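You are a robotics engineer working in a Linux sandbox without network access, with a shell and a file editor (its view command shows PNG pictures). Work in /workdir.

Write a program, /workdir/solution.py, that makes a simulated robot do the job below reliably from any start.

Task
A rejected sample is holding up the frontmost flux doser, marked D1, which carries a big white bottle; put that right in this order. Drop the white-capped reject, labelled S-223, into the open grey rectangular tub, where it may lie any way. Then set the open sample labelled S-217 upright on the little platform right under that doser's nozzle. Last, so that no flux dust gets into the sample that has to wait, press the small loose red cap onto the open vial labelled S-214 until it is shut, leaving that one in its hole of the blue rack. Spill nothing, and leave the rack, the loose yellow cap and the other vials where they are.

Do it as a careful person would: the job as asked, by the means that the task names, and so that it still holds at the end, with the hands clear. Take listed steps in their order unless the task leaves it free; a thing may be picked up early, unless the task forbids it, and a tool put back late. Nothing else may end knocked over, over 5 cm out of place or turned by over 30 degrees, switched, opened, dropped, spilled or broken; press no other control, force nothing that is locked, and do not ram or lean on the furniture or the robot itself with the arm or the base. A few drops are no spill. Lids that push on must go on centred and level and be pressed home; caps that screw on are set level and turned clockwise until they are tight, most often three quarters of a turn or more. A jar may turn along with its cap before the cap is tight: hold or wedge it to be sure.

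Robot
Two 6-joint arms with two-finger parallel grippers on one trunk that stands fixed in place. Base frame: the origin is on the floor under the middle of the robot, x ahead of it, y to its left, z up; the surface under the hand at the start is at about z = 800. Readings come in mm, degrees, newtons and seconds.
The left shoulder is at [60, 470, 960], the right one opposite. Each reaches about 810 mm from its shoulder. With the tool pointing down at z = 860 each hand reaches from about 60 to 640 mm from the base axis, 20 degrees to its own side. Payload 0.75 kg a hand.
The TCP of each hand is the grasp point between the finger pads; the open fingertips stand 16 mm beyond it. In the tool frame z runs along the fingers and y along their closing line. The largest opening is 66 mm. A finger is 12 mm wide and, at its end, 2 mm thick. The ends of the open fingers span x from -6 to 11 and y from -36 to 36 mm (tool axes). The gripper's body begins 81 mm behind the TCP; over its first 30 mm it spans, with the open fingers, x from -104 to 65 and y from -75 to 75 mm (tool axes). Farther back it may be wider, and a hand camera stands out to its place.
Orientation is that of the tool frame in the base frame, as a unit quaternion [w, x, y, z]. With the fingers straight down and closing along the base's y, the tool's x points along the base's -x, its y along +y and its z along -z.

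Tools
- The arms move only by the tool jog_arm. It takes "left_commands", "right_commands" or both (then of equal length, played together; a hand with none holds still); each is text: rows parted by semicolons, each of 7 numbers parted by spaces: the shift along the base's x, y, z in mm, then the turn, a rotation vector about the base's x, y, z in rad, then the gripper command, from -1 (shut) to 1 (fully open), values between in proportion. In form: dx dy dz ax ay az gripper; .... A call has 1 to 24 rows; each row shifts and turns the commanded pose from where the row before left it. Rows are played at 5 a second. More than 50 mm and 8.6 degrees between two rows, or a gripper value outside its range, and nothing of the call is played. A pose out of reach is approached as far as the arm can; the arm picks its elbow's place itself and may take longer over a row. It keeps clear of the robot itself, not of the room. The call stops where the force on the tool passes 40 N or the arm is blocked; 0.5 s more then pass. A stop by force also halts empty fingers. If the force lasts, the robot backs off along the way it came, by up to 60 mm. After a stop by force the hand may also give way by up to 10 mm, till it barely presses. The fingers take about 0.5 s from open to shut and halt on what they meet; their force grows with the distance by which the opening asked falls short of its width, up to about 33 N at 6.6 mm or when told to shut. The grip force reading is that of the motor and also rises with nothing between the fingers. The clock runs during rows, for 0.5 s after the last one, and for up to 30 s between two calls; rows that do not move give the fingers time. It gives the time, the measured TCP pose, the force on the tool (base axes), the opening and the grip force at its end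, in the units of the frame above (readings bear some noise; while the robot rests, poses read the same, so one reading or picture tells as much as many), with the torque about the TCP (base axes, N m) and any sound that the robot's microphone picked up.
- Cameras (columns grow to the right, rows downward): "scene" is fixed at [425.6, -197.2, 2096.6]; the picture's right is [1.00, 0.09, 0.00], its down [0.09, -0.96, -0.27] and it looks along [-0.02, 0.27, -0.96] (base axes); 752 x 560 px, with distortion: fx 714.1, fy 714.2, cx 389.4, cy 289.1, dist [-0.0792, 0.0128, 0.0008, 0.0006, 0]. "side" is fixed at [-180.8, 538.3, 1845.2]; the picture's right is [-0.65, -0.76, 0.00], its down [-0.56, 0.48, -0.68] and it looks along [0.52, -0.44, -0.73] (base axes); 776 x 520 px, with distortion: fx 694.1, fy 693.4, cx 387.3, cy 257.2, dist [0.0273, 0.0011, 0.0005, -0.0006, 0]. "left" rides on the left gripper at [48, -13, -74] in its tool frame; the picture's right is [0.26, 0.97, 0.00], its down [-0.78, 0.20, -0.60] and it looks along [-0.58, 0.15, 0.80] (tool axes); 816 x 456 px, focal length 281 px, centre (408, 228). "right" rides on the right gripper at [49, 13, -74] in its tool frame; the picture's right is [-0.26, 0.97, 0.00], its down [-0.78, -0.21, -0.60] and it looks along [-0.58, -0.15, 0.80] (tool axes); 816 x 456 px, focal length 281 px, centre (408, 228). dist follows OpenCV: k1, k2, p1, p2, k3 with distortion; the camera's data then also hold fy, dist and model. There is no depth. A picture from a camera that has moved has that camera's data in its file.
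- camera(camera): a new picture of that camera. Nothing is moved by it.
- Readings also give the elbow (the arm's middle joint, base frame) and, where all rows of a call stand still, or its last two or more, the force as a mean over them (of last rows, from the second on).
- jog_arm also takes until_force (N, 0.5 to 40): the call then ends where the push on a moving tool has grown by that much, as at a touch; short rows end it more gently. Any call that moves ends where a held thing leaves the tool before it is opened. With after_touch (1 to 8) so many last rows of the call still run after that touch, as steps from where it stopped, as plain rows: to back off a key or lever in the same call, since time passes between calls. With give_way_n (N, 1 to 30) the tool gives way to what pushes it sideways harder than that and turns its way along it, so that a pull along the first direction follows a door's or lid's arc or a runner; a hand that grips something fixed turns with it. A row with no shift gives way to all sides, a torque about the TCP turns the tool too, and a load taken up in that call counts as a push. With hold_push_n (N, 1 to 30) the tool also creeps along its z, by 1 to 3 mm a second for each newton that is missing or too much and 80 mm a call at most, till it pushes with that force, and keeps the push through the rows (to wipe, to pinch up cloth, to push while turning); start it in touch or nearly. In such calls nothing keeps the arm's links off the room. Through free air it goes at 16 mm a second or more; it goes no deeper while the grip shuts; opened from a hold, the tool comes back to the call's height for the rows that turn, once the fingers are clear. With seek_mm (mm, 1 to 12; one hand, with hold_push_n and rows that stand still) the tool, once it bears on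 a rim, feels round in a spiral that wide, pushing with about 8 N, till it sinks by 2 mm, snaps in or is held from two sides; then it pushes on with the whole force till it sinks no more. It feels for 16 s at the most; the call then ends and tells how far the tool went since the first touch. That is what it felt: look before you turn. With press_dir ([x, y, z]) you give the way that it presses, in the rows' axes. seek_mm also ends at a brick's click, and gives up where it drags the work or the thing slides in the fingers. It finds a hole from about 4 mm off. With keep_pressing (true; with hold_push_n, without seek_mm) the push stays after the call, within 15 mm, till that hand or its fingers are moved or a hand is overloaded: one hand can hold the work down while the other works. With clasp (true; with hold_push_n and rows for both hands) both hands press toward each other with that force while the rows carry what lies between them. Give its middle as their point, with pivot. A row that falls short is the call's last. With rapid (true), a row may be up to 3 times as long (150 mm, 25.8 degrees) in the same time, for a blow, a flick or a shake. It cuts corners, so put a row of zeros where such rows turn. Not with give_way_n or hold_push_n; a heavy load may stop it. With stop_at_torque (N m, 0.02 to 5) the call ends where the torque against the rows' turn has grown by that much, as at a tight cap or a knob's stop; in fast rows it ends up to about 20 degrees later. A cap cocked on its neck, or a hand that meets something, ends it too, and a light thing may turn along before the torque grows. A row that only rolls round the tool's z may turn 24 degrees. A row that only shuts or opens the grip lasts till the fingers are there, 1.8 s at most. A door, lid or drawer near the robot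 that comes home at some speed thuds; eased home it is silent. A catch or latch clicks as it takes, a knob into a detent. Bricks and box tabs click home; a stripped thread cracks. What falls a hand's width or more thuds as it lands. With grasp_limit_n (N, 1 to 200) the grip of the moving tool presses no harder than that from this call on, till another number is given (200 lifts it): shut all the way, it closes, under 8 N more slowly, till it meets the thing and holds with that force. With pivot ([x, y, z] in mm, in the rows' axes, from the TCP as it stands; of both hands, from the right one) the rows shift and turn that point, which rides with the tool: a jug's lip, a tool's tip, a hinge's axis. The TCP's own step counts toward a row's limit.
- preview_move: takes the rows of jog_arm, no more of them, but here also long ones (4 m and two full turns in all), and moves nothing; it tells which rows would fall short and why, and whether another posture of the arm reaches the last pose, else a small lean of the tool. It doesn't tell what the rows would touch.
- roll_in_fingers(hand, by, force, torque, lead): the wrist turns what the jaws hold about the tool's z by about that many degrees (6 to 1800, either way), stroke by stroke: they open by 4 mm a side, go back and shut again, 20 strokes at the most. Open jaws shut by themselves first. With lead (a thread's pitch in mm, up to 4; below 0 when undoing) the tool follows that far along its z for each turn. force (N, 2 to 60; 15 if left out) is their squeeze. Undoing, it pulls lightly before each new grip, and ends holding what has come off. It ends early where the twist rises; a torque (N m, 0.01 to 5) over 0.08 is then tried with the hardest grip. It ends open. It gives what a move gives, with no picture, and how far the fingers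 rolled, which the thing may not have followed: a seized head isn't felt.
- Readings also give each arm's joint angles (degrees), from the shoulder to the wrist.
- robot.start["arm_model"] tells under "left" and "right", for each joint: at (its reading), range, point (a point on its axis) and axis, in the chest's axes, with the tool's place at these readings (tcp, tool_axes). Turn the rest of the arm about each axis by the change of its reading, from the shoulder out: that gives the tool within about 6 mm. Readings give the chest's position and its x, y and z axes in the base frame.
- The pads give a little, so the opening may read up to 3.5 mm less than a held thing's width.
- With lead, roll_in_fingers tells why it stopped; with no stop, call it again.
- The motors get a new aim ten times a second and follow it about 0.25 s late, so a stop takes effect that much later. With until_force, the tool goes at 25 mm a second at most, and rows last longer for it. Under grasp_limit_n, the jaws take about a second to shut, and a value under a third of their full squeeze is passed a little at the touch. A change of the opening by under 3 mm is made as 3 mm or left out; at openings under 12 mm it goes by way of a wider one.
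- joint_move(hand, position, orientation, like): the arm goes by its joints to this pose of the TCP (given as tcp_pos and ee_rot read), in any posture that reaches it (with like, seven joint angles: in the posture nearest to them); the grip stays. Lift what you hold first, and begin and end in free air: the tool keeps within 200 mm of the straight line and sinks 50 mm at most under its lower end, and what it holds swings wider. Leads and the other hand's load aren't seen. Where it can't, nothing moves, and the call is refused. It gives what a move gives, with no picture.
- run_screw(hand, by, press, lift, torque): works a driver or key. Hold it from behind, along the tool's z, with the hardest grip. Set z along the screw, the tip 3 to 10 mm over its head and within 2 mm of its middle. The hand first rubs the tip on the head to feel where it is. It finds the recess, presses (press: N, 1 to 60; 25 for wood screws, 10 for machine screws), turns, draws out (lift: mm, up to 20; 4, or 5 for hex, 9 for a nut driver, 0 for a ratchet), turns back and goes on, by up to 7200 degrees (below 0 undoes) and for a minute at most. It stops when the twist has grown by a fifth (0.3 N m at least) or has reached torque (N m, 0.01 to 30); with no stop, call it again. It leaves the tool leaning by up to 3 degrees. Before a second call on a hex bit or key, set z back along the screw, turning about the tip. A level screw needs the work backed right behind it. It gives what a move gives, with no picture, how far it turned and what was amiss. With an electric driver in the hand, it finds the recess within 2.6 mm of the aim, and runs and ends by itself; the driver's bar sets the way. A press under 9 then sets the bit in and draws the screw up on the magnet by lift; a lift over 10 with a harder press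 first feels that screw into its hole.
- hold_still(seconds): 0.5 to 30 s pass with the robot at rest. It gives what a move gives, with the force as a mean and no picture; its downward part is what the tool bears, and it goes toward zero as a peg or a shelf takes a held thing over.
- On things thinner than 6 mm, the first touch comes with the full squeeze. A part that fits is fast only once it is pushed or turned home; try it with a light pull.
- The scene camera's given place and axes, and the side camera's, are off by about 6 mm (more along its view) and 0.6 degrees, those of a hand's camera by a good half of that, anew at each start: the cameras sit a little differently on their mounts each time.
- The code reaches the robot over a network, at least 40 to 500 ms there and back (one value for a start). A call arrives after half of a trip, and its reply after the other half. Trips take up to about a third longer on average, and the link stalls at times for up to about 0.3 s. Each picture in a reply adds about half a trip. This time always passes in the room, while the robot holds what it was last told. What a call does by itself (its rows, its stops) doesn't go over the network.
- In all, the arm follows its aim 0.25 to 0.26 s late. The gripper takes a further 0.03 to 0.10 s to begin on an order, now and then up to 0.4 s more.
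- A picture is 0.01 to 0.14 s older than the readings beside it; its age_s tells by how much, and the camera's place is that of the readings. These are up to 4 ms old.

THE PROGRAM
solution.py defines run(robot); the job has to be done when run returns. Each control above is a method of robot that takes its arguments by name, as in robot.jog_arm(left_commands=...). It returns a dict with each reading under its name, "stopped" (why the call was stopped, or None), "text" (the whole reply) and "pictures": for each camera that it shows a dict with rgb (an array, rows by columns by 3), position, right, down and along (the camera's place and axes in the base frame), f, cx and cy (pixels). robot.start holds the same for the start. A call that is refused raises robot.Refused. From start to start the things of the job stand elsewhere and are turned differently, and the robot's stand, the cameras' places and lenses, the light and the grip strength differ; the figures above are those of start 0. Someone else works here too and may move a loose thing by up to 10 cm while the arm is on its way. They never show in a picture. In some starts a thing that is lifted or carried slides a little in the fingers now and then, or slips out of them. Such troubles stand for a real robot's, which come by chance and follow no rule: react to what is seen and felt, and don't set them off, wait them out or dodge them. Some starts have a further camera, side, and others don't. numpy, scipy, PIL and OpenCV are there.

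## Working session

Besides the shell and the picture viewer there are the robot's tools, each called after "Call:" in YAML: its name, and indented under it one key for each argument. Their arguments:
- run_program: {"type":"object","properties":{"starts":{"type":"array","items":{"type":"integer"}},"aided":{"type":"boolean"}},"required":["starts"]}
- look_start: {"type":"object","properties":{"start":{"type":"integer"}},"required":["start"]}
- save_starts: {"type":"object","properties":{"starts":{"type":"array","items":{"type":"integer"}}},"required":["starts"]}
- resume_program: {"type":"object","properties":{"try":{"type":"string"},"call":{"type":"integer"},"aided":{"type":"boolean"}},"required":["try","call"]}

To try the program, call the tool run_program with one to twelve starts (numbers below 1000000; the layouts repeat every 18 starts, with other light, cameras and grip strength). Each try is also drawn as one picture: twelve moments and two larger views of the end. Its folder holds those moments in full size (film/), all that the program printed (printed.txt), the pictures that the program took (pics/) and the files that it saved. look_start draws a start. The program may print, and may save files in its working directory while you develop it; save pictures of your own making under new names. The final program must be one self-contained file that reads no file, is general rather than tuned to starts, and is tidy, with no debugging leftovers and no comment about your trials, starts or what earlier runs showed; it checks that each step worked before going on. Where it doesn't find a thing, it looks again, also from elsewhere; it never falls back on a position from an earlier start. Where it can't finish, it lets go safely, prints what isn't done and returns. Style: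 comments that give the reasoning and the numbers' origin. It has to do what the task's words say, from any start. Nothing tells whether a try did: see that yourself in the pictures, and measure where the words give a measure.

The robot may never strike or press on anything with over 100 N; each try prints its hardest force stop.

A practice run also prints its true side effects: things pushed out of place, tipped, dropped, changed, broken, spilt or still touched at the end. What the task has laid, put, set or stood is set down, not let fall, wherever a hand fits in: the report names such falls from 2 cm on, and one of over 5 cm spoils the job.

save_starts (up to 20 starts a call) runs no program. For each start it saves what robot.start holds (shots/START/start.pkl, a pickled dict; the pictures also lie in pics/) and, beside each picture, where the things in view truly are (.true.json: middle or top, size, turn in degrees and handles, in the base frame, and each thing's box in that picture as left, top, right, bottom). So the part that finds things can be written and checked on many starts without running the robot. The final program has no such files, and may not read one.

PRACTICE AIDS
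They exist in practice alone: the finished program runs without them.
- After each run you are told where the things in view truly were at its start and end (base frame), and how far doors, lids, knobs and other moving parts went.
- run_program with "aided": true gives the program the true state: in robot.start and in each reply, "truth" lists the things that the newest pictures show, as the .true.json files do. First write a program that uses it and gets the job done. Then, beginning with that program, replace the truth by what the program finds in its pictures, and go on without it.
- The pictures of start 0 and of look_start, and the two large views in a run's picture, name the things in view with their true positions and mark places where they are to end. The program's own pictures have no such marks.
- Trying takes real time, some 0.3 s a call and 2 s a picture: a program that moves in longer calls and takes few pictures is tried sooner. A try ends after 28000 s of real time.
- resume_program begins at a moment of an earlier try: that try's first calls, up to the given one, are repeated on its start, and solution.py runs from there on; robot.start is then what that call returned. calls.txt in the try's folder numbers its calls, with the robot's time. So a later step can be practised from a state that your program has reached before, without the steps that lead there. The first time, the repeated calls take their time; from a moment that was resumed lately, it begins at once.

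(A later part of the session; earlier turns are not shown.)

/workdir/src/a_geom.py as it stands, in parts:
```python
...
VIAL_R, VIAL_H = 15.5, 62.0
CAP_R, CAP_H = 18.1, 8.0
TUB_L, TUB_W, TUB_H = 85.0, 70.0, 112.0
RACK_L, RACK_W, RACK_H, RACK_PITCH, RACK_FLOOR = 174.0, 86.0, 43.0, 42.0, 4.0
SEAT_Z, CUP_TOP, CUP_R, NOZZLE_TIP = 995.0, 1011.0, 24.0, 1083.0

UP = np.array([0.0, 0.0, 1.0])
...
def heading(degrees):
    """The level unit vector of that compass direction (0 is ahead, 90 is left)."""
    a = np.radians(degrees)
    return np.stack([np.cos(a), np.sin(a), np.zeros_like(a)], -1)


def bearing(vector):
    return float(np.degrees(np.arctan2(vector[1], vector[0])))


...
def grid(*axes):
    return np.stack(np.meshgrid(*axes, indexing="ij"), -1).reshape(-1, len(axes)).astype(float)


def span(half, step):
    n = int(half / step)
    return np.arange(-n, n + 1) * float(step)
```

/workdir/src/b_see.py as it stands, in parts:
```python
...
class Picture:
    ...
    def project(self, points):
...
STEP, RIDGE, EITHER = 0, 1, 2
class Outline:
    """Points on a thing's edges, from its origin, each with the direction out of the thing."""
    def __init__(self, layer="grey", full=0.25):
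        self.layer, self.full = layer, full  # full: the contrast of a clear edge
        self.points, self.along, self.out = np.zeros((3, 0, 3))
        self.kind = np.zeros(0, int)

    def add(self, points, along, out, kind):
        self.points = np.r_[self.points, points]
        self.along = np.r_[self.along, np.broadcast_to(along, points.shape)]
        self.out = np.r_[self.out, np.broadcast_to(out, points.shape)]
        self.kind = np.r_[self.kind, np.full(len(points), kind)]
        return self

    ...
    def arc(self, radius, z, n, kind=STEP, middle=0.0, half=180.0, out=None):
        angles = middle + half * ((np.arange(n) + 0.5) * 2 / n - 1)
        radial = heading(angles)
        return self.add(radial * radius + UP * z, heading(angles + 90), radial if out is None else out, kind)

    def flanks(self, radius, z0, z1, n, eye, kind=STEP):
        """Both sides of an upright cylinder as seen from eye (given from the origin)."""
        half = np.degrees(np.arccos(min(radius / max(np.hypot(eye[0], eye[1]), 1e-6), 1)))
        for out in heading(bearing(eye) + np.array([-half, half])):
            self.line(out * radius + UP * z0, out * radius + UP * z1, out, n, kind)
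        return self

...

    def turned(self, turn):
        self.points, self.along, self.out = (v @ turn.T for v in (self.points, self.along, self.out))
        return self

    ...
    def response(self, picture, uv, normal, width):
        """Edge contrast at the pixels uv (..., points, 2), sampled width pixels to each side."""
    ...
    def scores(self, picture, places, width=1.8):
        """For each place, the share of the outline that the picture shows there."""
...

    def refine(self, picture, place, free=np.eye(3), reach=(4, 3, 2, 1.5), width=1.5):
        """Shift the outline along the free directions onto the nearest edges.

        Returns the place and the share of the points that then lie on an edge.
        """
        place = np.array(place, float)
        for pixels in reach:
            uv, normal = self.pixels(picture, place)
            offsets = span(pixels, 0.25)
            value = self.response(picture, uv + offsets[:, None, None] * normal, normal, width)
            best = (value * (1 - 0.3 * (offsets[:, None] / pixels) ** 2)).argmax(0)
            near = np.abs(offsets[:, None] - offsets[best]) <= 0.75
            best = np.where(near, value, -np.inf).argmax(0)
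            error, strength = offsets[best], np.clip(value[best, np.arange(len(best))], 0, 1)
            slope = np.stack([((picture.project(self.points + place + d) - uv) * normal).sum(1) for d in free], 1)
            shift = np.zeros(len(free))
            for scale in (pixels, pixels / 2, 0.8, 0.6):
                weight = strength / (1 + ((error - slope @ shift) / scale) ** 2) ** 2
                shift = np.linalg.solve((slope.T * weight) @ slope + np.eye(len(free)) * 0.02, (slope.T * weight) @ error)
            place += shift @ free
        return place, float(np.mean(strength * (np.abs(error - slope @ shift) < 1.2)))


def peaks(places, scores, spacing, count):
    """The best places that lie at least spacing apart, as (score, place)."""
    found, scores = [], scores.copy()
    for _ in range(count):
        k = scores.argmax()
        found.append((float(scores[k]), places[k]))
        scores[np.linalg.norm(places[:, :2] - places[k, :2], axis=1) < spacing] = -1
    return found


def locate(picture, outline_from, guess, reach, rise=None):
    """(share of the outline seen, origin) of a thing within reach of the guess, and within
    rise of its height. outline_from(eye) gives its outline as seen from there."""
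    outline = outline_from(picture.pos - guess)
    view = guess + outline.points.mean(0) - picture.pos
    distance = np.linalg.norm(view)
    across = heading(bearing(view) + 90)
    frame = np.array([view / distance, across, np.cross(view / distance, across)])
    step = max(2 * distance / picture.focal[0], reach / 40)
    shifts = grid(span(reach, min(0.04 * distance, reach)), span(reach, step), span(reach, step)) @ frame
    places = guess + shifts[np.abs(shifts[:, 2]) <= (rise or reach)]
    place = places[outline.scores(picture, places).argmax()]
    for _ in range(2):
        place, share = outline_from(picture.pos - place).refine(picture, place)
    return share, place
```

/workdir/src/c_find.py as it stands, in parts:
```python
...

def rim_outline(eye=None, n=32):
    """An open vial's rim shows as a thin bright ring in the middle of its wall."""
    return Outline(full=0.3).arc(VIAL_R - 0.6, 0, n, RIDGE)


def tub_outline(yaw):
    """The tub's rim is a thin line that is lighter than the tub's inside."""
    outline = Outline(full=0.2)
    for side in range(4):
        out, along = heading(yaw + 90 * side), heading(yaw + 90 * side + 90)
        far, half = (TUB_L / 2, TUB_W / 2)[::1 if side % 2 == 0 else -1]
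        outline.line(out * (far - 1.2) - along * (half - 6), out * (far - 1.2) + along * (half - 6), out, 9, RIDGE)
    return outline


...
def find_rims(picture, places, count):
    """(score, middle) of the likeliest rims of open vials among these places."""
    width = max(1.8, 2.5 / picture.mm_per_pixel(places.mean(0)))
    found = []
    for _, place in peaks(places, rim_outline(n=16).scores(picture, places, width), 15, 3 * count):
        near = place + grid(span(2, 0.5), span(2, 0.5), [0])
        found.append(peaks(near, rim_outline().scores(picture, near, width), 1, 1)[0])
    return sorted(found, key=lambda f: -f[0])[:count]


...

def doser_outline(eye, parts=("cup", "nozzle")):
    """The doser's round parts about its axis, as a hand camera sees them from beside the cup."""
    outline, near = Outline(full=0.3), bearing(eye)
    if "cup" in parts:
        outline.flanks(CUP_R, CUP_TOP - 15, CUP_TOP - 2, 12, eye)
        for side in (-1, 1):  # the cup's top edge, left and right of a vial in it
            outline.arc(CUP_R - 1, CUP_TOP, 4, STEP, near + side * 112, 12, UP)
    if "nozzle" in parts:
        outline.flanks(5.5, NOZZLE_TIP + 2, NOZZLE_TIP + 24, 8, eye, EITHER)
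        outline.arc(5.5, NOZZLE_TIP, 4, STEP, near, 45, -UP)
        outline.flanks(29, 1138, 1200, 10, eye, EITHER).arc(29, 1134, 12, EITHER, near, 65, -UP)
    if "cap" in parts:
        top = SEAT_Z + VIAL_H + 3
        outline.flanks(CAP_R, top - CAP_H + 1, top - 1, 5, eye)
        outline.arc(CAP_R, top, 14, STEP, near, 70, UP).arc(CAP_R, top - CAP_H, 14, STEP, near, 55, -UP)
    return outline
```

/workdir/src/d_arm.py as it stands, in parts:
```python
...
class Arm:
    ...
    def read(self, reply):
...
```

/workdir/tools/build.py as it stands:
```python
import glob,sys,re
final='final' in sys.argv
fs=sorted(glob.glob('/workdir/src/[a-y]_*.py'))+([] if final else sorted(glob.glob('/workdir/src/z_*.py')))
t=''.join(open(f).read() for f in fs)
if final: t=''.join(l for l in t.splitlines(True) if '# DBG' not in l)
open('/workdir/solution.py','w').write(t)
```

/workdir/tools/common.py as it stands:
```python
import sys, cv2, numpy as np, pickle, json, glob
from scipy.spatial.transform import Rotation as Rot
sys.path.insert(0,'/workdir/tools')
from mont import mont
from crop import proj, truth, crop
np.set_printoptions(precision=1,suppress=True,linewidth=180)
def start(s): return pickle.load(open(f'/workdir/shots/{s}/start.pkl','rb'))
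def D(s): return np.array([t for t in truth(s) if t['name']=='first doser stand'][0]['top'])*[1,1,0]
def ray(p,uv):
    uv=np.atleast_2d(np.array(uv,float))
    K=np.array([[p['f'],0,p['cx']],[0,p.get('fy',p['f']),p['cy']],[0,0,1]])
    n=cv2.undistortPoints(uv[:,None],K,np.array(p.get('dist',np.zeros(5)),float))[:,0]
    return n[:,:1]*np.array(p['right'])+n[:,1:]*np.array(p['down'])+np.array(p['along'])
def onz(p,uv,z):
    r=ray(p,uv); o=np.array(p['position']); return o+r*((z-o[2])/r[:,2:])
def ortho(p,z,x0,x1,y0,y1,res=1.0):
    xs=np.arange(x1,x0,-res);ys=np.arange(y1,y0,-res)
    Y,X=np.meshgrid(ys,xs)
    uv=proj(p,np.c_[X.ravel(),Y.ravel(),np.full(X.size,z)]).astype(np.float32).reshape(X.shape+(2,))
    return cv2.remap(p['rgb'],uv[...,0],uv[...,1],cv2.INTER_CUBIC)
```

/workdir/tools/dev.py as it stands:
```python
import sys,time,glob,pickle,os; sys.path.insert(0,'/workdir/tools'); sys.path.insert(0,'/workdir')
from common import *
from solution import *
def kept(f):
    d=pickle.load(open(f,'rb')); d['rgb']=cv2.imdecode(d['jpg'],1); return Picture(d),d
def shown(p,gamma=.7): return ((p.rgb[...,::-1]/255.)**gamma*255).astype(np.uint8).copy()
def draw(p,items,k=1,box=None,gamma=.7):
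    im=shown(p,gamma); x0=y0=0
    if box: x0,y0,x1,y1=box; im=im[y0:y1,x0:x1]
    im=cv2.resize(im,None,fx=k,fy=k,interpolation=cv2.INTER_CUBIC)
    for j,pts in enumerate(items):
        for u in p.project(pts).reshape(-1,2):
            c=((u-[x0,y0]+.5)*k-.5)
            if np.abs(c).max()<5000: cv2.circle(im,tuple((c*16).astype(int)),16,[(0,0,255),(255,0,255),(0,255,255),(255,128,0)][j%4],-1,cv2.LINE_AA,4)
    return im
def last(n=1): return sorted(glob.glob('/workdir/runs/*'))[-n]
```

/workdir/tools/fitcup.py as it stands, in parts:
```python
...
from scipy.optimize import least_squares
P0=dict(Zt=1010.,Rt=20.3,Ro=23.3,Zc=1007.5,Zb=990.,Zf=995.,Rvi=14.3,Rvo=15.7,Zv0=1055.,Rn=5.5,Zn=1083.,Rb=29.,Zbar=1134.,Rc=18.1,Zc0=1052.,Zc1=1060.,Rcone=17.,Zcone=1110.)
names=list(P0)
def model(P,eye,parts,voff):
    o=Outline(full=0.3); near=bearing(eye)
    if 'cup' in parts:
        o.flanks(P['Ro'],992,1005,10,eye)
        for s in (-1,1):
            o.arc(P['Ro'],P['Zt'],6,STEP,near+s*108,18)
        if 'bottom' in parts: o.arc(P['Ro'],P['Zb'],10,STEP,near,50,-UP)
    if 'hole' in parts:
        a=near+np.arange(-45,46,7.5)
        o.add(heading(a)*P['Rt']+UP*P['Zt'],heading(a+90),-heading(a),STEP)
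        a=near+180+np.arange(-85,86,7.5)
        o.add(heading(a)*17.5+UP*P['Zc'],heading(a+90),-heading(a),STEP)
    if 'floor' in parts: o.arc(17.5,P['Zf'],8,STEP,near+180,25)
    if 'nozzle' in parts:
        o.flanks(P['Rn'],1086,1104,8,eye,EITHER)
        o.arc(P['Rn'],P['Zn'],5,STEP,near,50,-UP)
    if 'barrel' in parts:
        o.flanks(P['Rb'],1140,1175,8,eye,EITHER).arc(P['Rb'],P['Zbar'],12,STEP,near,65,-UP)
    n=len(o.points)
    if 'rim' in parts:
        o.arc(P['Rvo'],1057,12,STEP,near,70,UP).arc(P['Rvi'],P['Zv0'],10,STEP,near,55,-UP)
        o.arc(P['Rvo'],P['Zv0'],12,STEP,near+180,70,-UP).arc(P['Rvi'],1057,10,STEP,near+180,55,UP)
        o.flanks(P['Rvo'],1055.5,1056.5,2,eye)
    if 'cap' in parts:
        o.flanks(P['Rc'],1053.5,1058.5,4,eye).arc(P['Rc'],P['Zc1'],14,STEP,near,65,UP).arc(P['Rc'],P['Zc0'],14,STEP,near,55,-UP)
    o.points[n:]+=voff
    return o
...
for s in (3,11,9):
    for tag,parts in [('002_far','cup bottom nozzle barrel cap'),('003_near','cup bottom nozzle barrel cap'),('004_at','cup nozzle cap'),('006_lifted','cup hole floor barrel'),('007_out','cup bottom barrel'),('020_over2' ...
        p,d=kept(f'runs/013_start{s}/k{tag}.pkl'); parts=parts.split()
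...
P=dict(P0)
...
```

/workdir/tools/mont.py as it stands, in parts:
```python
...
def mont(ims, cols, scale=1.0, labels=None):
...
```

View /workdir/view/a.png

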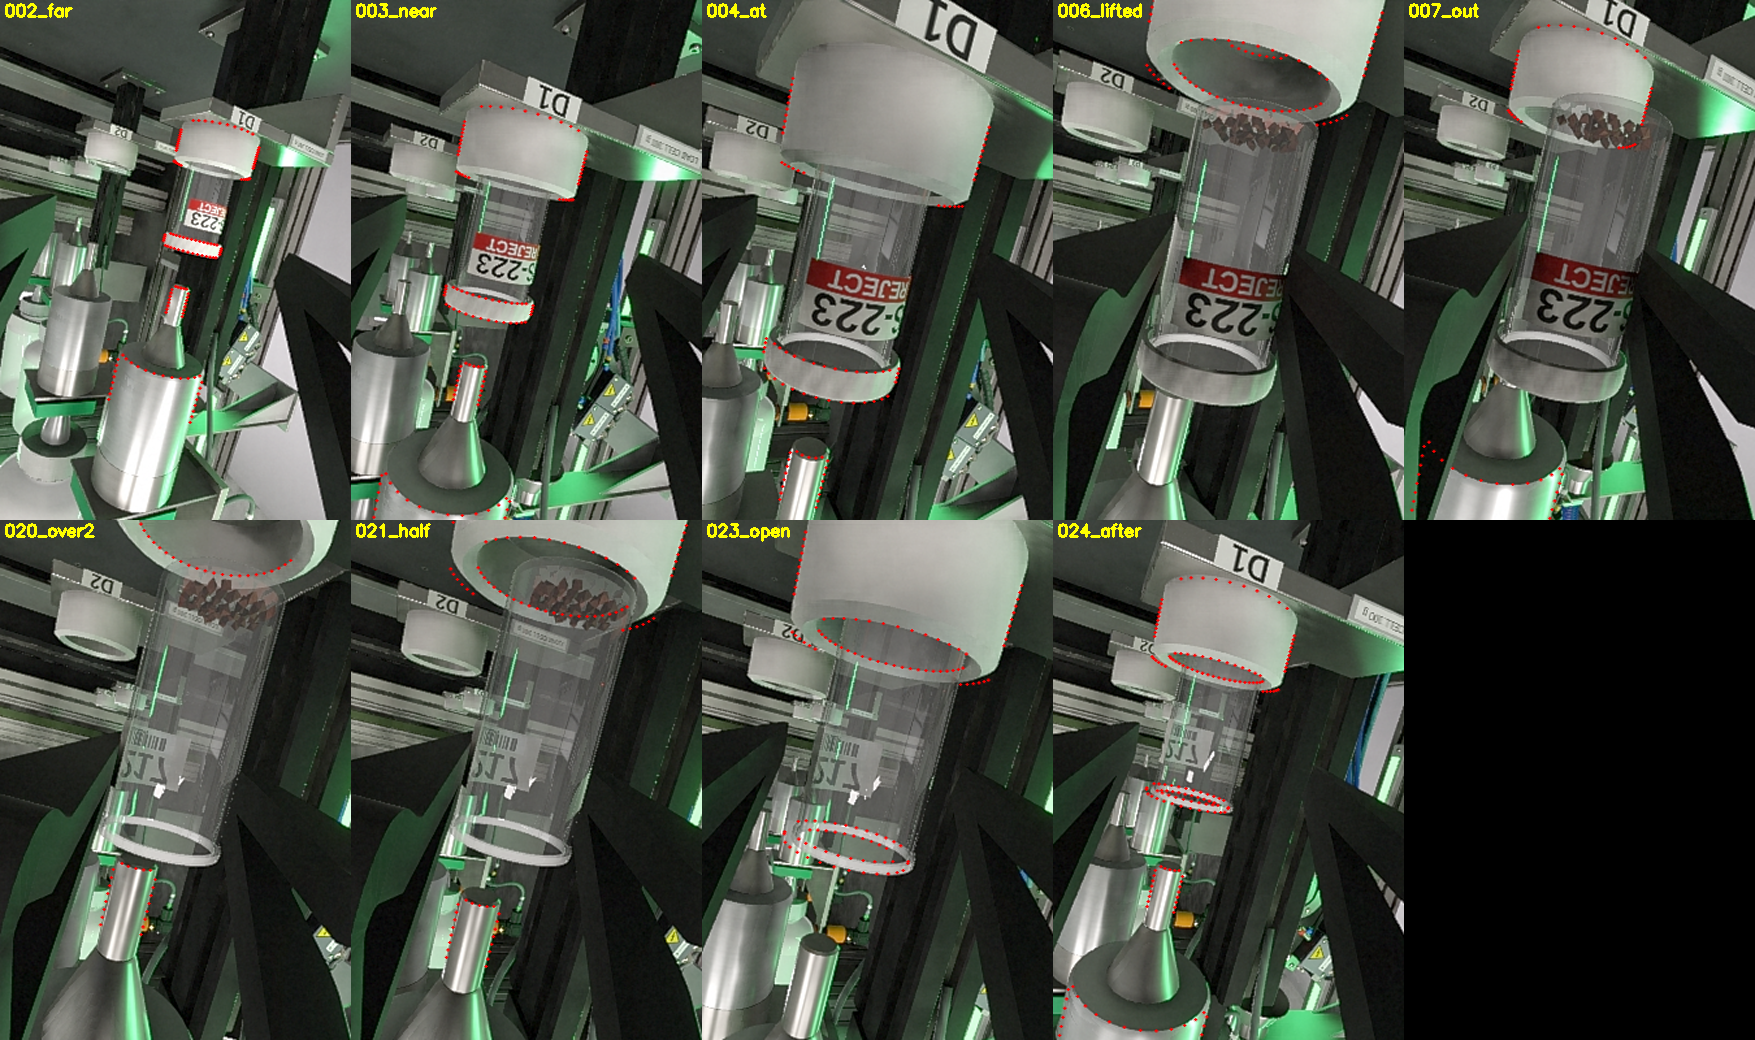

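```bash
cd /workdir && python3 - <<'E'
t=open('tools/fitcup.py').read()
t=t.replace("P0=dict(Zt=1010.,Rt=20.3,Ro=23.3,Zc=1007.5,Zb=990.,Zf=995.,","P0=dict(Zt=1010.,Rt=19.8,Rt2=20.2,Zs=1007.,nx=0.,ny=0.,Ro=23.4,Zc=1008.2,Zb=989.8,Zf=995.,")
t=t.replace("o.arc(P['Ro'],P['Zt'],6,STEP,near+s*108,18)","o.arc(P['Rt2'],P['Zt'],5,STEP,near+s*125,10)\n            if 'floor' in parts or 'high' in parts: o.arc(P['Ro'],P['Zs'],4,STEP,near+s*88,8)")
t=t.replace("""    if 'nozzle' in parts:
""","""    n0=len(o.points)
    if 'nozzle' in parts:
""").replace("    n=len(o.points)\n","    n=len(o.points); o.points[n0:]+=[P['nx'],P['ny'],0]\n")
t=t.replace("('020_over2','hole nozzle'),('021_half','cup hole nozzle')","('020_over2','cup high hole nozzle'),('021_half','cup high hole nozzle')")
t=t.replace("'Rvi=14.3","'Rvi=14.45")
open('tools/fitcup.py','w').write(t)
E
time python3 tools/fitcup.py | tail -28
```

```text
{'Zt': 1010.35, 'Rt': 20.41, 'Rt2': 20.63, 'Zs': 1007.93, 'nx': 0.09, 'ny': 0.03, 'Ro': 23.44, 'Zc': 1008.39, 'Zb': 989.22, 'Zf': 994.96, 'Rvi': 14.41, 'Rvo': 15.73, 'Zv0': 1054.76, 'Rn': 5.51, 'Zn': 1083.53, 'Rb': 29.47, 'Zbar': 1133.49, 'Rc': 18.23, 'Zc0': 1051.86, 'Zc1': 1059.56, 'Rcone': 17.0, 'Zcone': 1110.0} {3: array([-0.1,  0.4,  0. ]), 11: array([-0.3,  0.6,  0. ]), 9: array([-0.1,  0.3,  0. ])} 0.2270357011281654
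3 002_far shift [  6.6 -33.    5.5] rot [-0.1 -0.   0. ] 0.89
3 003_near shift [  4.  -36.7   5.6] rot [-0.1  0.  -0. ] 0.93
3 004_at shift [  2.2 -36.7   5.9] rot [-0.1 -0.1  0. ] 0.9
3 006_lifted shift [  2.6 -35.8   5.2] rot [ 0. -0. -0.] 0.6
3 007_out shift [  4.  -36.3   5.4] rot [-0.1  0.1  0. ] 0.75
3 020_over2 shift [  2.4 -36.6   3.3] rot [ 0.1 -0.1  0. ] 0.5
3 021_half shift [  2.  -36.8   3.8] rot [ 0.2 -0.1 -0. ] 0.66
3 023_open shift [  1.2 -37.4   5.1] rot [ 0.1  0.1 -0.1] 0.85
3 024_after shift [  2.9 -37.7   4.5] rot [ 0. -0.  0.] 0.9
11 002_far shift [10.9 20.4 -3.5] rot [-0.1  0.  -0. ] 0.94
11 003_near shift [ 6.6 19.1 -3.8] rot [0. 0. 0.] 0.91
11 004_at shift [ 5.  17.  -4.5] rot [ 0.1 -0.1 -0. ] 0.85
11 006_lifted shift [ 5.2 16.7 -5.8] rot [ 0.1 -0.  -0. ] 0.49
11 007_out shift [ 6.2 18.5 -5.5] rot [ 0.2  0.1 -0. ] 0.86
11 020_over2 shift [ 6.5 18.1 -6.7] rot [ 0.1 -0.   0. ] 0.6
11 021_half shift [ 5.5 17.1 -5.9] rot [ 0.1 -0.  -0. ] 0.67
11 023_open shift [ 5.2 17.1 -4.8] rot [ 0.   0.3 -0.1] 0.89
11 024_after shift [ 6.3 18.6 -4.5] rot [ 0.1  0.1 -0. ] 0.93
9 002_far shift [17.7  7.1  0.2] rot [-0.1  0.  -0. ] 0.83
9 003_near shift [15.6  6.2  0.9] rot [0.  0.1 0.1] 0.84
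9 004_at shift [14.2  5.1  1.7] rot [-0.   0.1 -0. ] 0.93
9 006_lifted shift [15.   5.5  1. ] rot [ 0.  -0.1  0. ] 0.56
9 007_out shift [15.5  5.8  0.4] rot [ 0.1 -0.   0. ] 0.74
9 020_over2 shift [15.4  3.6  0.8] rot [ 0.1 -0.1 -0. ] 0.57
9 021_half shift [15.   3.3  1.2] rot [ 0.2 -0.  -0. ] 0.89
9 023_open shift [14.1  3.   2. ] rot [-0.   0.  -0.1] 0.9
9 024_after shift [15.6  4.1  0.9] rot [ 0.1 -0.1  0. ] 0.87
real	0m59.665s
user	0m59.507s
sys	0m0.485s
```

View /workdir/view/a.png

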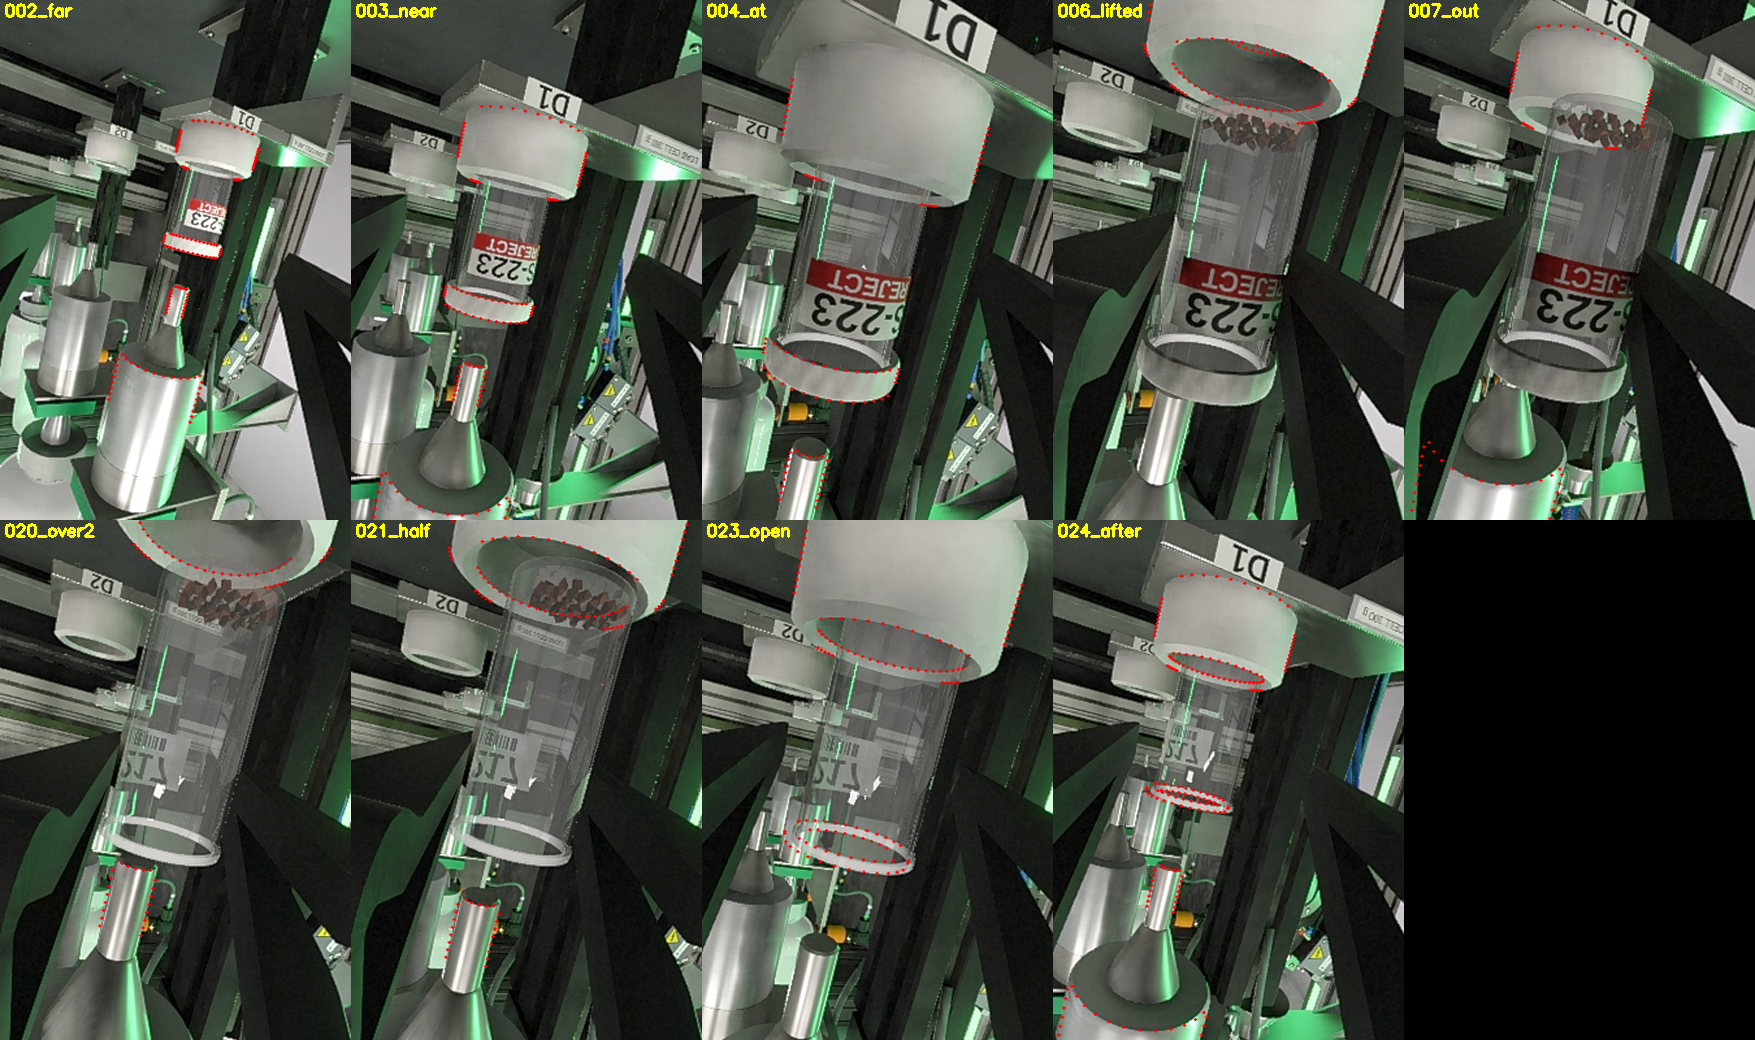

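```bash
cd /workdir && python3 - <<'E'
import re
t=open('src/a_geom.py').read()
t=t.replace("CAP_R, CAP_H = 18.1, 8.0","CAP_R, CAP_H, CAP_LID = 18.2, 7.8, 2.6  # lid: how far a shut cap's top lies over the vial's rim")
t=t.replace("SEAT_Z, CUP_TOP, CUP_R, NOZZLE_TIP = 995.0, 1011.0, 24.0, 1083.0","SEAT_Z, CUP_TOP, NOZZLE_TIP = 995.0, 1010.4, 1083.5  # a vial stands in a cup on the doser's platform")
open('src/a_geom.py','w').write(t)

t=open('src/b_see.py').read()
t=t.replace("""        self.kind = np.zeros(0, int)
""","""        self.kind, self.turn = np.zeros(0, int), np.eye(3)
""")
t=t.replace("""    def turned(self, turn):
        self.points, self.along, self.out = (v @ turn.T for v in (self.points, self.along, self.out))
""","""    def band(self, r0, r1, z0, z1, n, eye):
        \"\"\"Both edges of a ring of that section: at each point, the two corners that stand out.\"\"\"
        angles = np.arange(n) * 360 / n
        radial = heading(angles)
        middle = radial * (r0 + r1) / 2 + UP * (z0 + z1) / 2
        view = middle - eye
        outward, upward = -view[:, 2:], (view * radial).sum(1, keepdims=True)
        corner = radial * np.sign(outward) * (r1 - r0) / 2 + UP * np.sign(upward) * (z1 - z0) / 2
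        out = (radial * outward + UP * upward) / np.hypot(outward, upward)
        for side in (-1, 1):
            self.add(middle + side * corner, heading(angles + 90), side * out, STEP)
        return self

    def turned(self, turn):
        self.points, self.along, self.out = (v @ turn.T for v in (self.points, self.along, self.out))
        self.turn = turn @ self.turn
""")
a=t.index("    def refine("); b=t.index("def peaks(")
t=t[:a]+'''    def refine(self, picture, place, free=np.eye(3), spins=(), reach=(4, 3, 2, 1.5), width=1.5):
        """Shift the outline along the free directions, and turn it about the spins, onto the
        nearest edges. Returns the share of its points that then lie on an edge, and its place."""
        place, spins = np.array(place, float), np.radians(np.reshape(spins, (-1, 3)))
        for pixels in reach:
            uv, normal = self.pixels(picture, place)
            offsets = span(pixels, 0.25)
            value = self.response(picture, uv + offsets[:, None, None] * normal, normal, width)
            best = (value * (1 - 0.3 * (offsets[:, None] / pixels) ** 2)).argmax(0)
            near = np.abs(offsets[:, None] - offsets[best]) <= 0.75
            best = np.where(near, value, -np.inf).argmax(0)
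            error, strength = offsets[best], np.clip(value[best, np.arange(len(best))], 0, 1)
            moves = [*free, *(np.cross(spin, self.points) for spin in spins)]  # of 1 mm or 1 degree
            slope = np.stack([((picture.project(self.points + place + d) - uv) * normal).sum(1) for d in moves], 1)
            step = np.zeros(len(moves))
            for scale in (pixels, pixels / 2, 0.8, 0.6):
                weighted = slope.T * strength / (1 + ((error - slope @ step) / scale) ** 2) ** 2
                step = np.linalg.solve(weighted @ slope + np.eye(len(moves)) * 0.02, weighted @ error)
            place += step[:len(free)] @ free
            self.turned(Rotation.from_rotvec(step[len(free):] @ spins).as_matrix())
        return float(np.mean(strength * (np.abs(error - slope @ step) < 1.2))), place


'''+t[b:]
a=t.index("def locate(")
t=t[:a]+'''def locate(picture, outline_from, guess, reach, rise=None):
    """(share of the outline seen, origin) of a thing within reach of the guess, and within
    rise of its height. outline_from(eye) gives its outline as seen from there."""
    outline = outline_from(picture.pos - guess)
    view = guess + outline.points.mean(0) - picture.pos
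    distance = np.linalg.norm(view)
    across = heading(bearing(view) + 90)
    frame = np.array([view / distance, across, np.cross(view / distance, across)])
    step = max(2 * distance / picture.focal[0], reach / 40)
    shifts = grid(span(reach, min(0.03 * distance, reach)), span(reach, step), span(reach, step)) @ frame
    places = guess + shifts[np.abs(shifts[:, 2]) <= (rise or reach)]
    fits = []
    for _, place in peaks(places, outline.scores(picture, places), 0.03 * distance, 3):
        for _ in range(2):
            share, place = outline_from(picture.pos - place).refine(picture, place)
        fits.append((share, place))
    return max(fits, key=lambda fit: fit[0])


def locate_leaning(picture, outline_from, guess, reach, axis, lean):
    """Like locate, for a thing that may lean about that level axis by up to so many degrees.
    Also returns the turn that takes it from upright to how it is."""
    def leaning(turn):
        return lambda eye: outline_from(turn.T @ eye).turned(turn)

    fits = []
    for turn in Rotation.from_rotvec(np.radians(span(lean, 5))[:, None] * axis).as_matrix():
        share, place = locate(picture, leaning(turn), guess, reach)
        for _ in range(2):
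            outline = leaning(turn)(picture.pos - place)
            share, place = outline.refine(picture, place, spins=axis)
            turn = outline.turn
        fits.append((share, place, turn))
    return max(fits, key=lambda fit: fit[0])
'''
open('src/b_see.py','w').write(t)

t=open('src/c_find.py').read()
a=t.index("def rim_outline("); b=t.index("def tub_outline(")
t=t[:a]+'''def far_rim_outline(n=32):
    """From afar an open vial's rim shows as a thin bright ring."""
    return Outline(full=0.3).arc(VIAL_R - 0.6, 0, n, RIDGE)


def rim_outline(eye):
    """From near by it is a white band, 1.3 mm wide and 2.2 mm high. The origin is the middle of its top."""
    return Outline(full=0.25).band(14.4, 15.7, -2.2, 0, 36, eye)


'''+t[b:]
t=t.replace("rim_outline(n=16).scores","far_rim_outline(16).scores").replace("peaks(near, rim_outline().scores","peaks(near, far_rim_outline().scores")
a=t.index("def doser_outline(")
t=t[:a]+'''def doser_outline(eye, capped_vial=False):
    """The doser's round parts about its axis, as a hand camera sees them from beside the cup.

    The cup is 47 mm wide and has a 35 mm bore; two chamfers of 2.3 mm meet in a ridge on top.
    """
    outline, near = Outline(full=0.25), bearing(eye)
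    outline.flanks(23.5, SEAT_Z - 3, CUP_TOP - 5, 10, eye)
    for side in (-1, 1):
        outline.arc(20.6, CUP_TOP, 5, STEP, near + side * 125, 10)
    if eye[2] - CUP_TOP > 0.17 * np.hypot(eye[0], eye[1]):  # only from there on the shady bore shows
        outline.arc(20.4, CUP_TOP, 12, STEP, near, 45, heading(near + 180))
        outline.arc(17.5, CUP_TOP - 2, 22, STEP, near + 180, 85, -UP)
    outline.flanks(5.5, NOZZLE_TIP + 2, NOZZLE_TIP + 21, 8, eye, EITHER).arc(5.5, NOZZLE_TIP, 5, STEP, near, 50, -UP)
    outline.flanks(29.5, 1140, 1175, 6, eye, EITHER).arc(29.5, 1133.5, 12, STEP, near, 65, -UP)
    if capped_vial:
        top = SEAT_Z + VIAL_H + CAP_LID
        outline.flanks(CAP_R, top - CAP_H + 1.5, top - 1, 4, eye)
        outline.arc(CAP_R, top, 14, STEP, near, 65, UP).arc(CAP_R, top - CAP_H, 14, STEP, near, 55, -UP)
    return outline
'''
open('src/c_find.py','w').write(t)
E
python3 tools/build.py && cat > /tmp/v.py <<'E'
exec(open('/workdir/tools/dev.py').read())
ims=[];lab=[]
for s in (3,11,9):
  for f in sorted(glob.glob(f'runs/013_start{s}/k*.pkl'))[1:]:
    tag=f.split('/')[-1][1:-4]; n=int(tag[:3])
    p,d=kept(f); t0=time.time(); msg=''
    tr={t['name']+('' if t['name']!='sample vial' or t['centre'][1]>0 else '2'):t for t in d['truth']}
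    foot=None
    if n<=7 or n>=17:
        sh,foot=locate(p,lambda e:doser_outline(e,n<=5),d['origin'],40 if n==2 else 14 if n==17 else 8)
        msg+='doser %.2f shift %s '%(sh,d['shift']+d['origin']-foot)
    if n in(12,13,14):
        g=d['tcp']+d['axes']@[0,0,90] if n==12 else d['pose'][:3]+heading(d['pose'][3])*4+UP*(14-(55 if n==13 else 0))
        sh,pl=locate(p,rim_outline,g,25 if n==12 else 10); msg+='rim %.2f %s'%(sh,pl-d['shift'])
    if 15<=n<=22:
        g=d['tcp']+heading(d['pose'][3])*4+UP*14
        sh,pl,turn=locate_leaning(p,rim_outline,g,8,d['axes'][:,1],5)
        bot=pl-turn[:,2]*62
        msg+='held %.2f rim %s bottom %s'%(sh,d['axes'].T@(pl-d['tcp']),d['axes'].T@(bot-d['tcp']))
        if foot is not None and 'sample vial' in tr: msg+=' rel centre %s true %s tilt %.1f %s'%((pl+bot)/2-foot,np.array(tr['sample vial']['centre'])-D(s),np.degrees(np.arccos(turn[2,2])),tr['sample vial']['tilt'])
    if msg: print(s,tag,msg,'%.1fs'%(time.time()-t0))
E
python3 /tmp/v.py
```

```text
3 002_far doser 0.92 shift [  6.5 -33.    5.3]  0.5s
3 003_near doser 0.95 shift [  3.7 -36.8   5.4]  0.0s
3 004_at doser 0.67 shift [  2.1 -36.8   5.9]  0.1s
3 005_held doser 0.40 shift [  2.7 -36.6   5.7]  0.1s
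3 006_lifted doser 0.59 shift [  2.4 -36.    5.4]  0.1s
3 007_out doser 0.58 shift [  3.9 -36.3   5.1]  0.0s
3 012_vial_view rim 0.96 [408.   77.7 868.9] 0.2s
3 013_vial_above rim 0.96 [413.6  76.3 869.7] 0.1s
3 014_vial_at rim 0.67 [416.4  74.4 868.1] 0.1s
3 015_vial_held held 0.71 rim [-14.3   4.5   2.3] bottom [42.6  5.2 27.1] 0.1s
3 016_vial_up30 held 0.68 rim [-12.6   3.7  -0.3] bottom [43.9  3.  25.3] 0.1s
3 017_near2 doser 0.76 shift [  3.  -36.8   4.2] held 0.81 rim [-9.6  3.6 -3. ] bottom [46.8  4.7 22.8] rel centre [ -46.6  -18.5 1051.1] true [ -48.  -19. 1052.] tilt 1.0 1 0.1s
3 018_near3 doser 0.65 shift [  1.9 -36.8   4.1] held 0.80 rim [-10.9   3.8  -2. ] bottom [45.8  4.3 23.1] rel centre [ -19.7   -0.3 1049.6] true [ -21.   -1. 1050.] tilt 0.7 0 0.1s
3 019_over doser 0.42 shift [  2.2 -36.6   3.6] held 0.77 rim [-10.2   3.6  -3.2] bottom [46.3  3.7 22.1] rel centre [   0.6    4.5 1046.9] true [   0.    4. 1048.] tilt 0.5 1 0.1s
3 020_over2 doser 0.42 shift [  2.2 -36.6   3.7] held 0.82 rim [-11.2   3.6  -1.8] bottom [45.2  3.7 24. ] rel centre [   2.6    4.8 1047.3] true [   0.    4. 1048.] tilt 0.1 1 0.1s
3 021_half doser 0.50 shift [  2.  -36.8   4.1] held 0.80 rim [-9.9  3.5 -3. ] bottom [46.6  3.2 22.4] rel centre [   0.     4.  1037.1] true [   0.    4. 1038.] tilt 0.2 1 0.1s
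3 022_down doser 0.50 shift [  1.5 -37.1   4.5] held 0.79 rim [-12.7   4.8   0. ] bottom [44.5  4.5 24.1] rel centre [   3.9    5.4 1038.2] true [   0.    4. 1038.] tilt 0.4 1 0.1s
3 023_open doser 0.67 shift [  1.  -37.5   5. ]  0.0s
3 024_after doser 0.92 shift [  2.9 -37.7   4.5]  0.0s
11 002_far doser 0.97 shift [10.7 20.3 -3.7]  0.4s
11 003_near doser 0.91 shift [ 6.7 19.2 -3.7]  0.0s
11 004_at doser 0.60 shift [ 5.1 17.1 -4.2]  0.0s
11 005_held doser 0.59 shift [ 5.1 17.  -4.4]  0.0s
11 006_lifted doser 0.50 shift [ 4.8 16.2 -5.3]  0.1s
11 007_out doser 0.61 shift [ 6.4 18.7 -5.2]  0.0s
11 012_vial_view rim 1.00 [367.5 218.1 867.2] 0.1s
11 013_vial_above rim 0.62 [368.2 218.9 862.6] 0.0s
11 014_vial_at rim 0.68 [367.6 219.  860. ] 0.0s
11 015_vial_held held 0.80 rim [-12.8  -0.4  -2.4] bottom [43.5 -0.  23.6] 0.1s
11 016_vial_up30 held 0.61 rim [-14.5  -0.6   0.1] bottom [42.  -2.  25.7] 0.1s
11 017_near2 doser 0.89 shift [ 6.9 19.  -5. ] held 0.79 rim [-16.4  -0.9   2. ] bottom [40.1 -1.9 27.6] rel centre [ -38.9  -36.  1037.2] true [ -45.  -41. 1036.] tilt 2.8 3 0.2s
11 018_near3 doser 0.83 shift [ 6.2 18.2 -5.2] held 0.76 rim [-15.5  -0.9   1.1] bottom [41.1 -1.4 26.5] rel centre [ -18.2  -15.5 1045. ] true [ -23.  -19. 1044.] tilt 0.1 1 0.1s
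11 019_over doser 0.52 shift [ 4.7 16.2 -5.3] held 0.90 rim [-12.7  -0.7  -2.5] bottom [43.5 -0.5 23.5] rel centre [  -0.5   -1.7 1049.4] true [   0.   -1. 1050.] tilt 0.1 0 0.1s
11 020_over2 doser 0.50 shift [ 3.  14.3 -4.4] held 0.88 rim [-12.6  -0.5  -2.6] bottom [43.6 -0.5 23.4] rel centre [  -2.4   -2.5 1050.8] true [   0.    0. 1050.] tilt 0.2 0 0.1s
11 021_half doser 0.50 shift [ 5.3 16.8 -5.5] held 0.87 rim [-13.1  -0.4  -2.3] bottom [43.2 -0.1 23.6] rel centre [   0.5    1.7 1042.9] true [   0.    1. 1043.] tilt 0.2 1 0.1s
11 022_down doser 0.70 shift [ 5.2 17.2 -5.1] held 0.86 rim [-12.8  -0.4  -2.5] bottom [43.5  0.3 23.4] rel centre [   0.1    2.1 1032.1] true [   0.    2. 1032.] tilt 0.3 1 0.1s
11 023_open doser 0.68 shift [ 5.3 17.4 -5.2]  0.0s
11 024_after doser 0.92 shift [ 6.6 18.9 -4.7]  0.0s
9 002_far doser 0.78 shift [16.8  6.6 -0.5]  0.3s
9 003_near doser 0.90 shift [15.5  6.2  0.8]  0.0s
9 004_at doser 0.72 shift [14.3  5.1  1.6]  0.0s
9 005_held doser 0.53 shift [14.8  5.3  1.6]  0.0s
9 006_lifted doser 0.61 shift [14.8  5.2  1.3]  0.1s
9 007_out doser 0.64 shift [15.8  6.1  1. ]  0.0s
9 012_vial_view rim 0.97 [291.1 175.3 869.6] 0.2s
9 013_vial_above rim 0.91 [293.1 175.5 866.7] 0.1s
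9 014_vial_at rim 0.69 [293.9 176.  865.2] 0.1s
9 015_vial_held held 0.73 rim [-12.2  -0.7  -3.7] bottom [43.7 -0.9 23. ] 0.2s
9 016_vial_up30 held 0.73 rim [-10.6  -1.4  -5.4] bottom [45.1 -2.7 21.9] 0.1s
9 017_near2 doser 0.77 shift [15.7  4.6  0.5] held 0.75 rim [-12.3  -1.2  -3.6] bottom [43.8 -1.1 22.9] rel centre [ -50.   -15.3 1048.3] true [ -50.  -17. 1050.] tilt 1.6 1 0.3s
9 018_near3 doser 0.84 shift [15.2  3.7  1.4] held 0.76 rim [-14.6   0.2  -0.1] bottom [41.8  0.3 25.4] rel centre [ -23.5   -4.  1044.7] true [ -26.   -7. 1045.] tilt 0.3 0 0.3s
9 019_over doser 0.50 shift [15.   3.6  1.3] held 0.76 rim [-16.3   0.9   1.3] bottom [40.3  0.9 26.5] rel centre [   6.2    0.9 1048. ] true [   2.   -2. 1048.] tilt 1.2 0 0.3s
9 020_over2 doser 0.48 shift [15.3  3.6  1.1] held 0.74 rim [-15.7   0.6   0.8] bottom [41.2  0.5 25.5] rel centre [   4.7    2.5 1049.3] true [   1.    0. 1049.] tilt 1.7 1 0.3s
9 021_half doser 0.72 shift [14.7  3.1  1.5] held 0.73 rim [-17.    1.    2.2] bottom [39.9  0.7 26.7] rel centre [   5.6    2.8 1035.7] true [   1.    0. 1035.] tilt 1.7 1 0.3s
9 022_down doser 0.71 shift [14.7  3.   1.8] held 0.77 rim [-15.6   0.7   0.7] bottom [41.3  0.7 25.5] rel centre [   4.3    2.5 1027.2] true [   1.    0. 1026.] tilt 1.1 0 0.3s
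9 023_open doser 0.72 shift [15.   3.1  1.8]  0.1s
9 024_after doser 0.86 shift [15.5  4.1  1. ]  0.1s
```

```bash
cd /workdir && cat > /tmp/v.py <<'E'
exec(open('/workdir/tools/dev.py').read())
ims=[];lab=[]
for s,rim in ((3,[-10,3.6,-3]),(11,[-12.7,-.5,-2.5]),(9,[-12.3,-1,-3.6])):
  for tag in ('016_vial_up30','019_over'):
    p,d=kept(f'runs/013_start{s}/k{tag}.pkl')
    pl=d['tcp']+d['axes']@rim
    o=rim_outline(p.pos-pl); sh,pl=o.refine(p,pl,spins=d['axes'][:,1])
    fl=Outline().flanks(15.5,-62,0,8,p.pos-pl).arc(15.5,-62,12,STEP,bearing(p.pos-pl),70).turned(o.turn)
    c=p.project(pl).astype(int)
    ims.append(draw(p,[o.points+pl,fl.points+pl],3.2,(c[0]-70,c[1]-250,c[0]+130,c[1]+30)));lab.append(f'{s} {tag}')
cv2.imwrite('view/a.png',mont([ims[i] for i in (0,2,4,1,3,5)],3,1))
E
python3 /tmp/v.py
```

```text
Traceback (most recent call last):
  File "/tmp/v.py", line 10, in <module>
    ims.append(draw(p,[o.points+pl,fl.points+pl],3.2,(c[0]-70,c[1]-250,c[0]+130,c[1]+30)));lab.append(f'{s} {tag}')
               ~~~~^^^^^^^^^^^^^^^^^^^^^^^^^^^^^^^^^^^^^^^^^^^^^^^^^^^^^^^^^^^^^^^^^^^^^^
  File "<string>", line 10, in draw
cv2.error: OpenCV(4.12.0) /io/opencv/modules/imgproc/src/resize.cpp:4208: error: (-215:Assertion failed) !ssize.empty() in function 'resize'
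```

View /workdir/view/a.png

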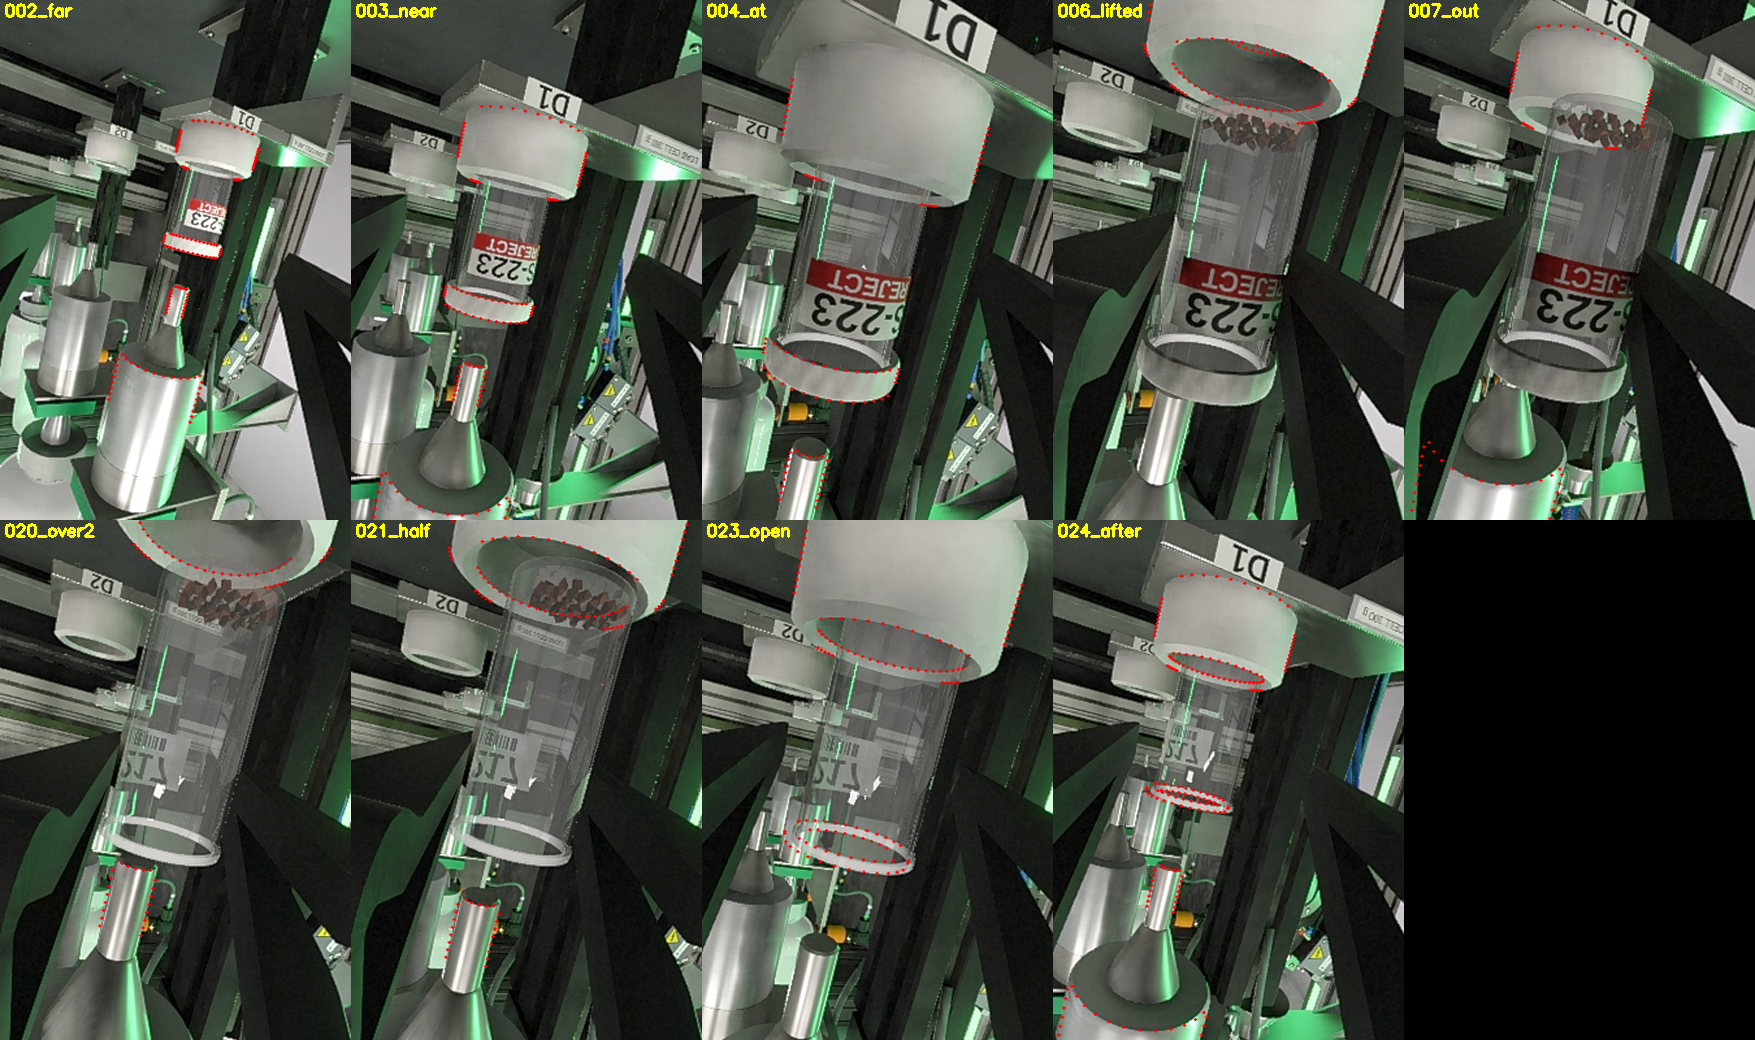

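```bash
cd /workdir && sed -i 's/(c\[0\]-70,c\[1\]-250,c\[0\]+130,c\[1\]+30)/(340,15,520,285)/; s/,3.2,/,2.8,/' /tmp/v.py && python3 /tmp/v.py
```

```text
(no output)
```

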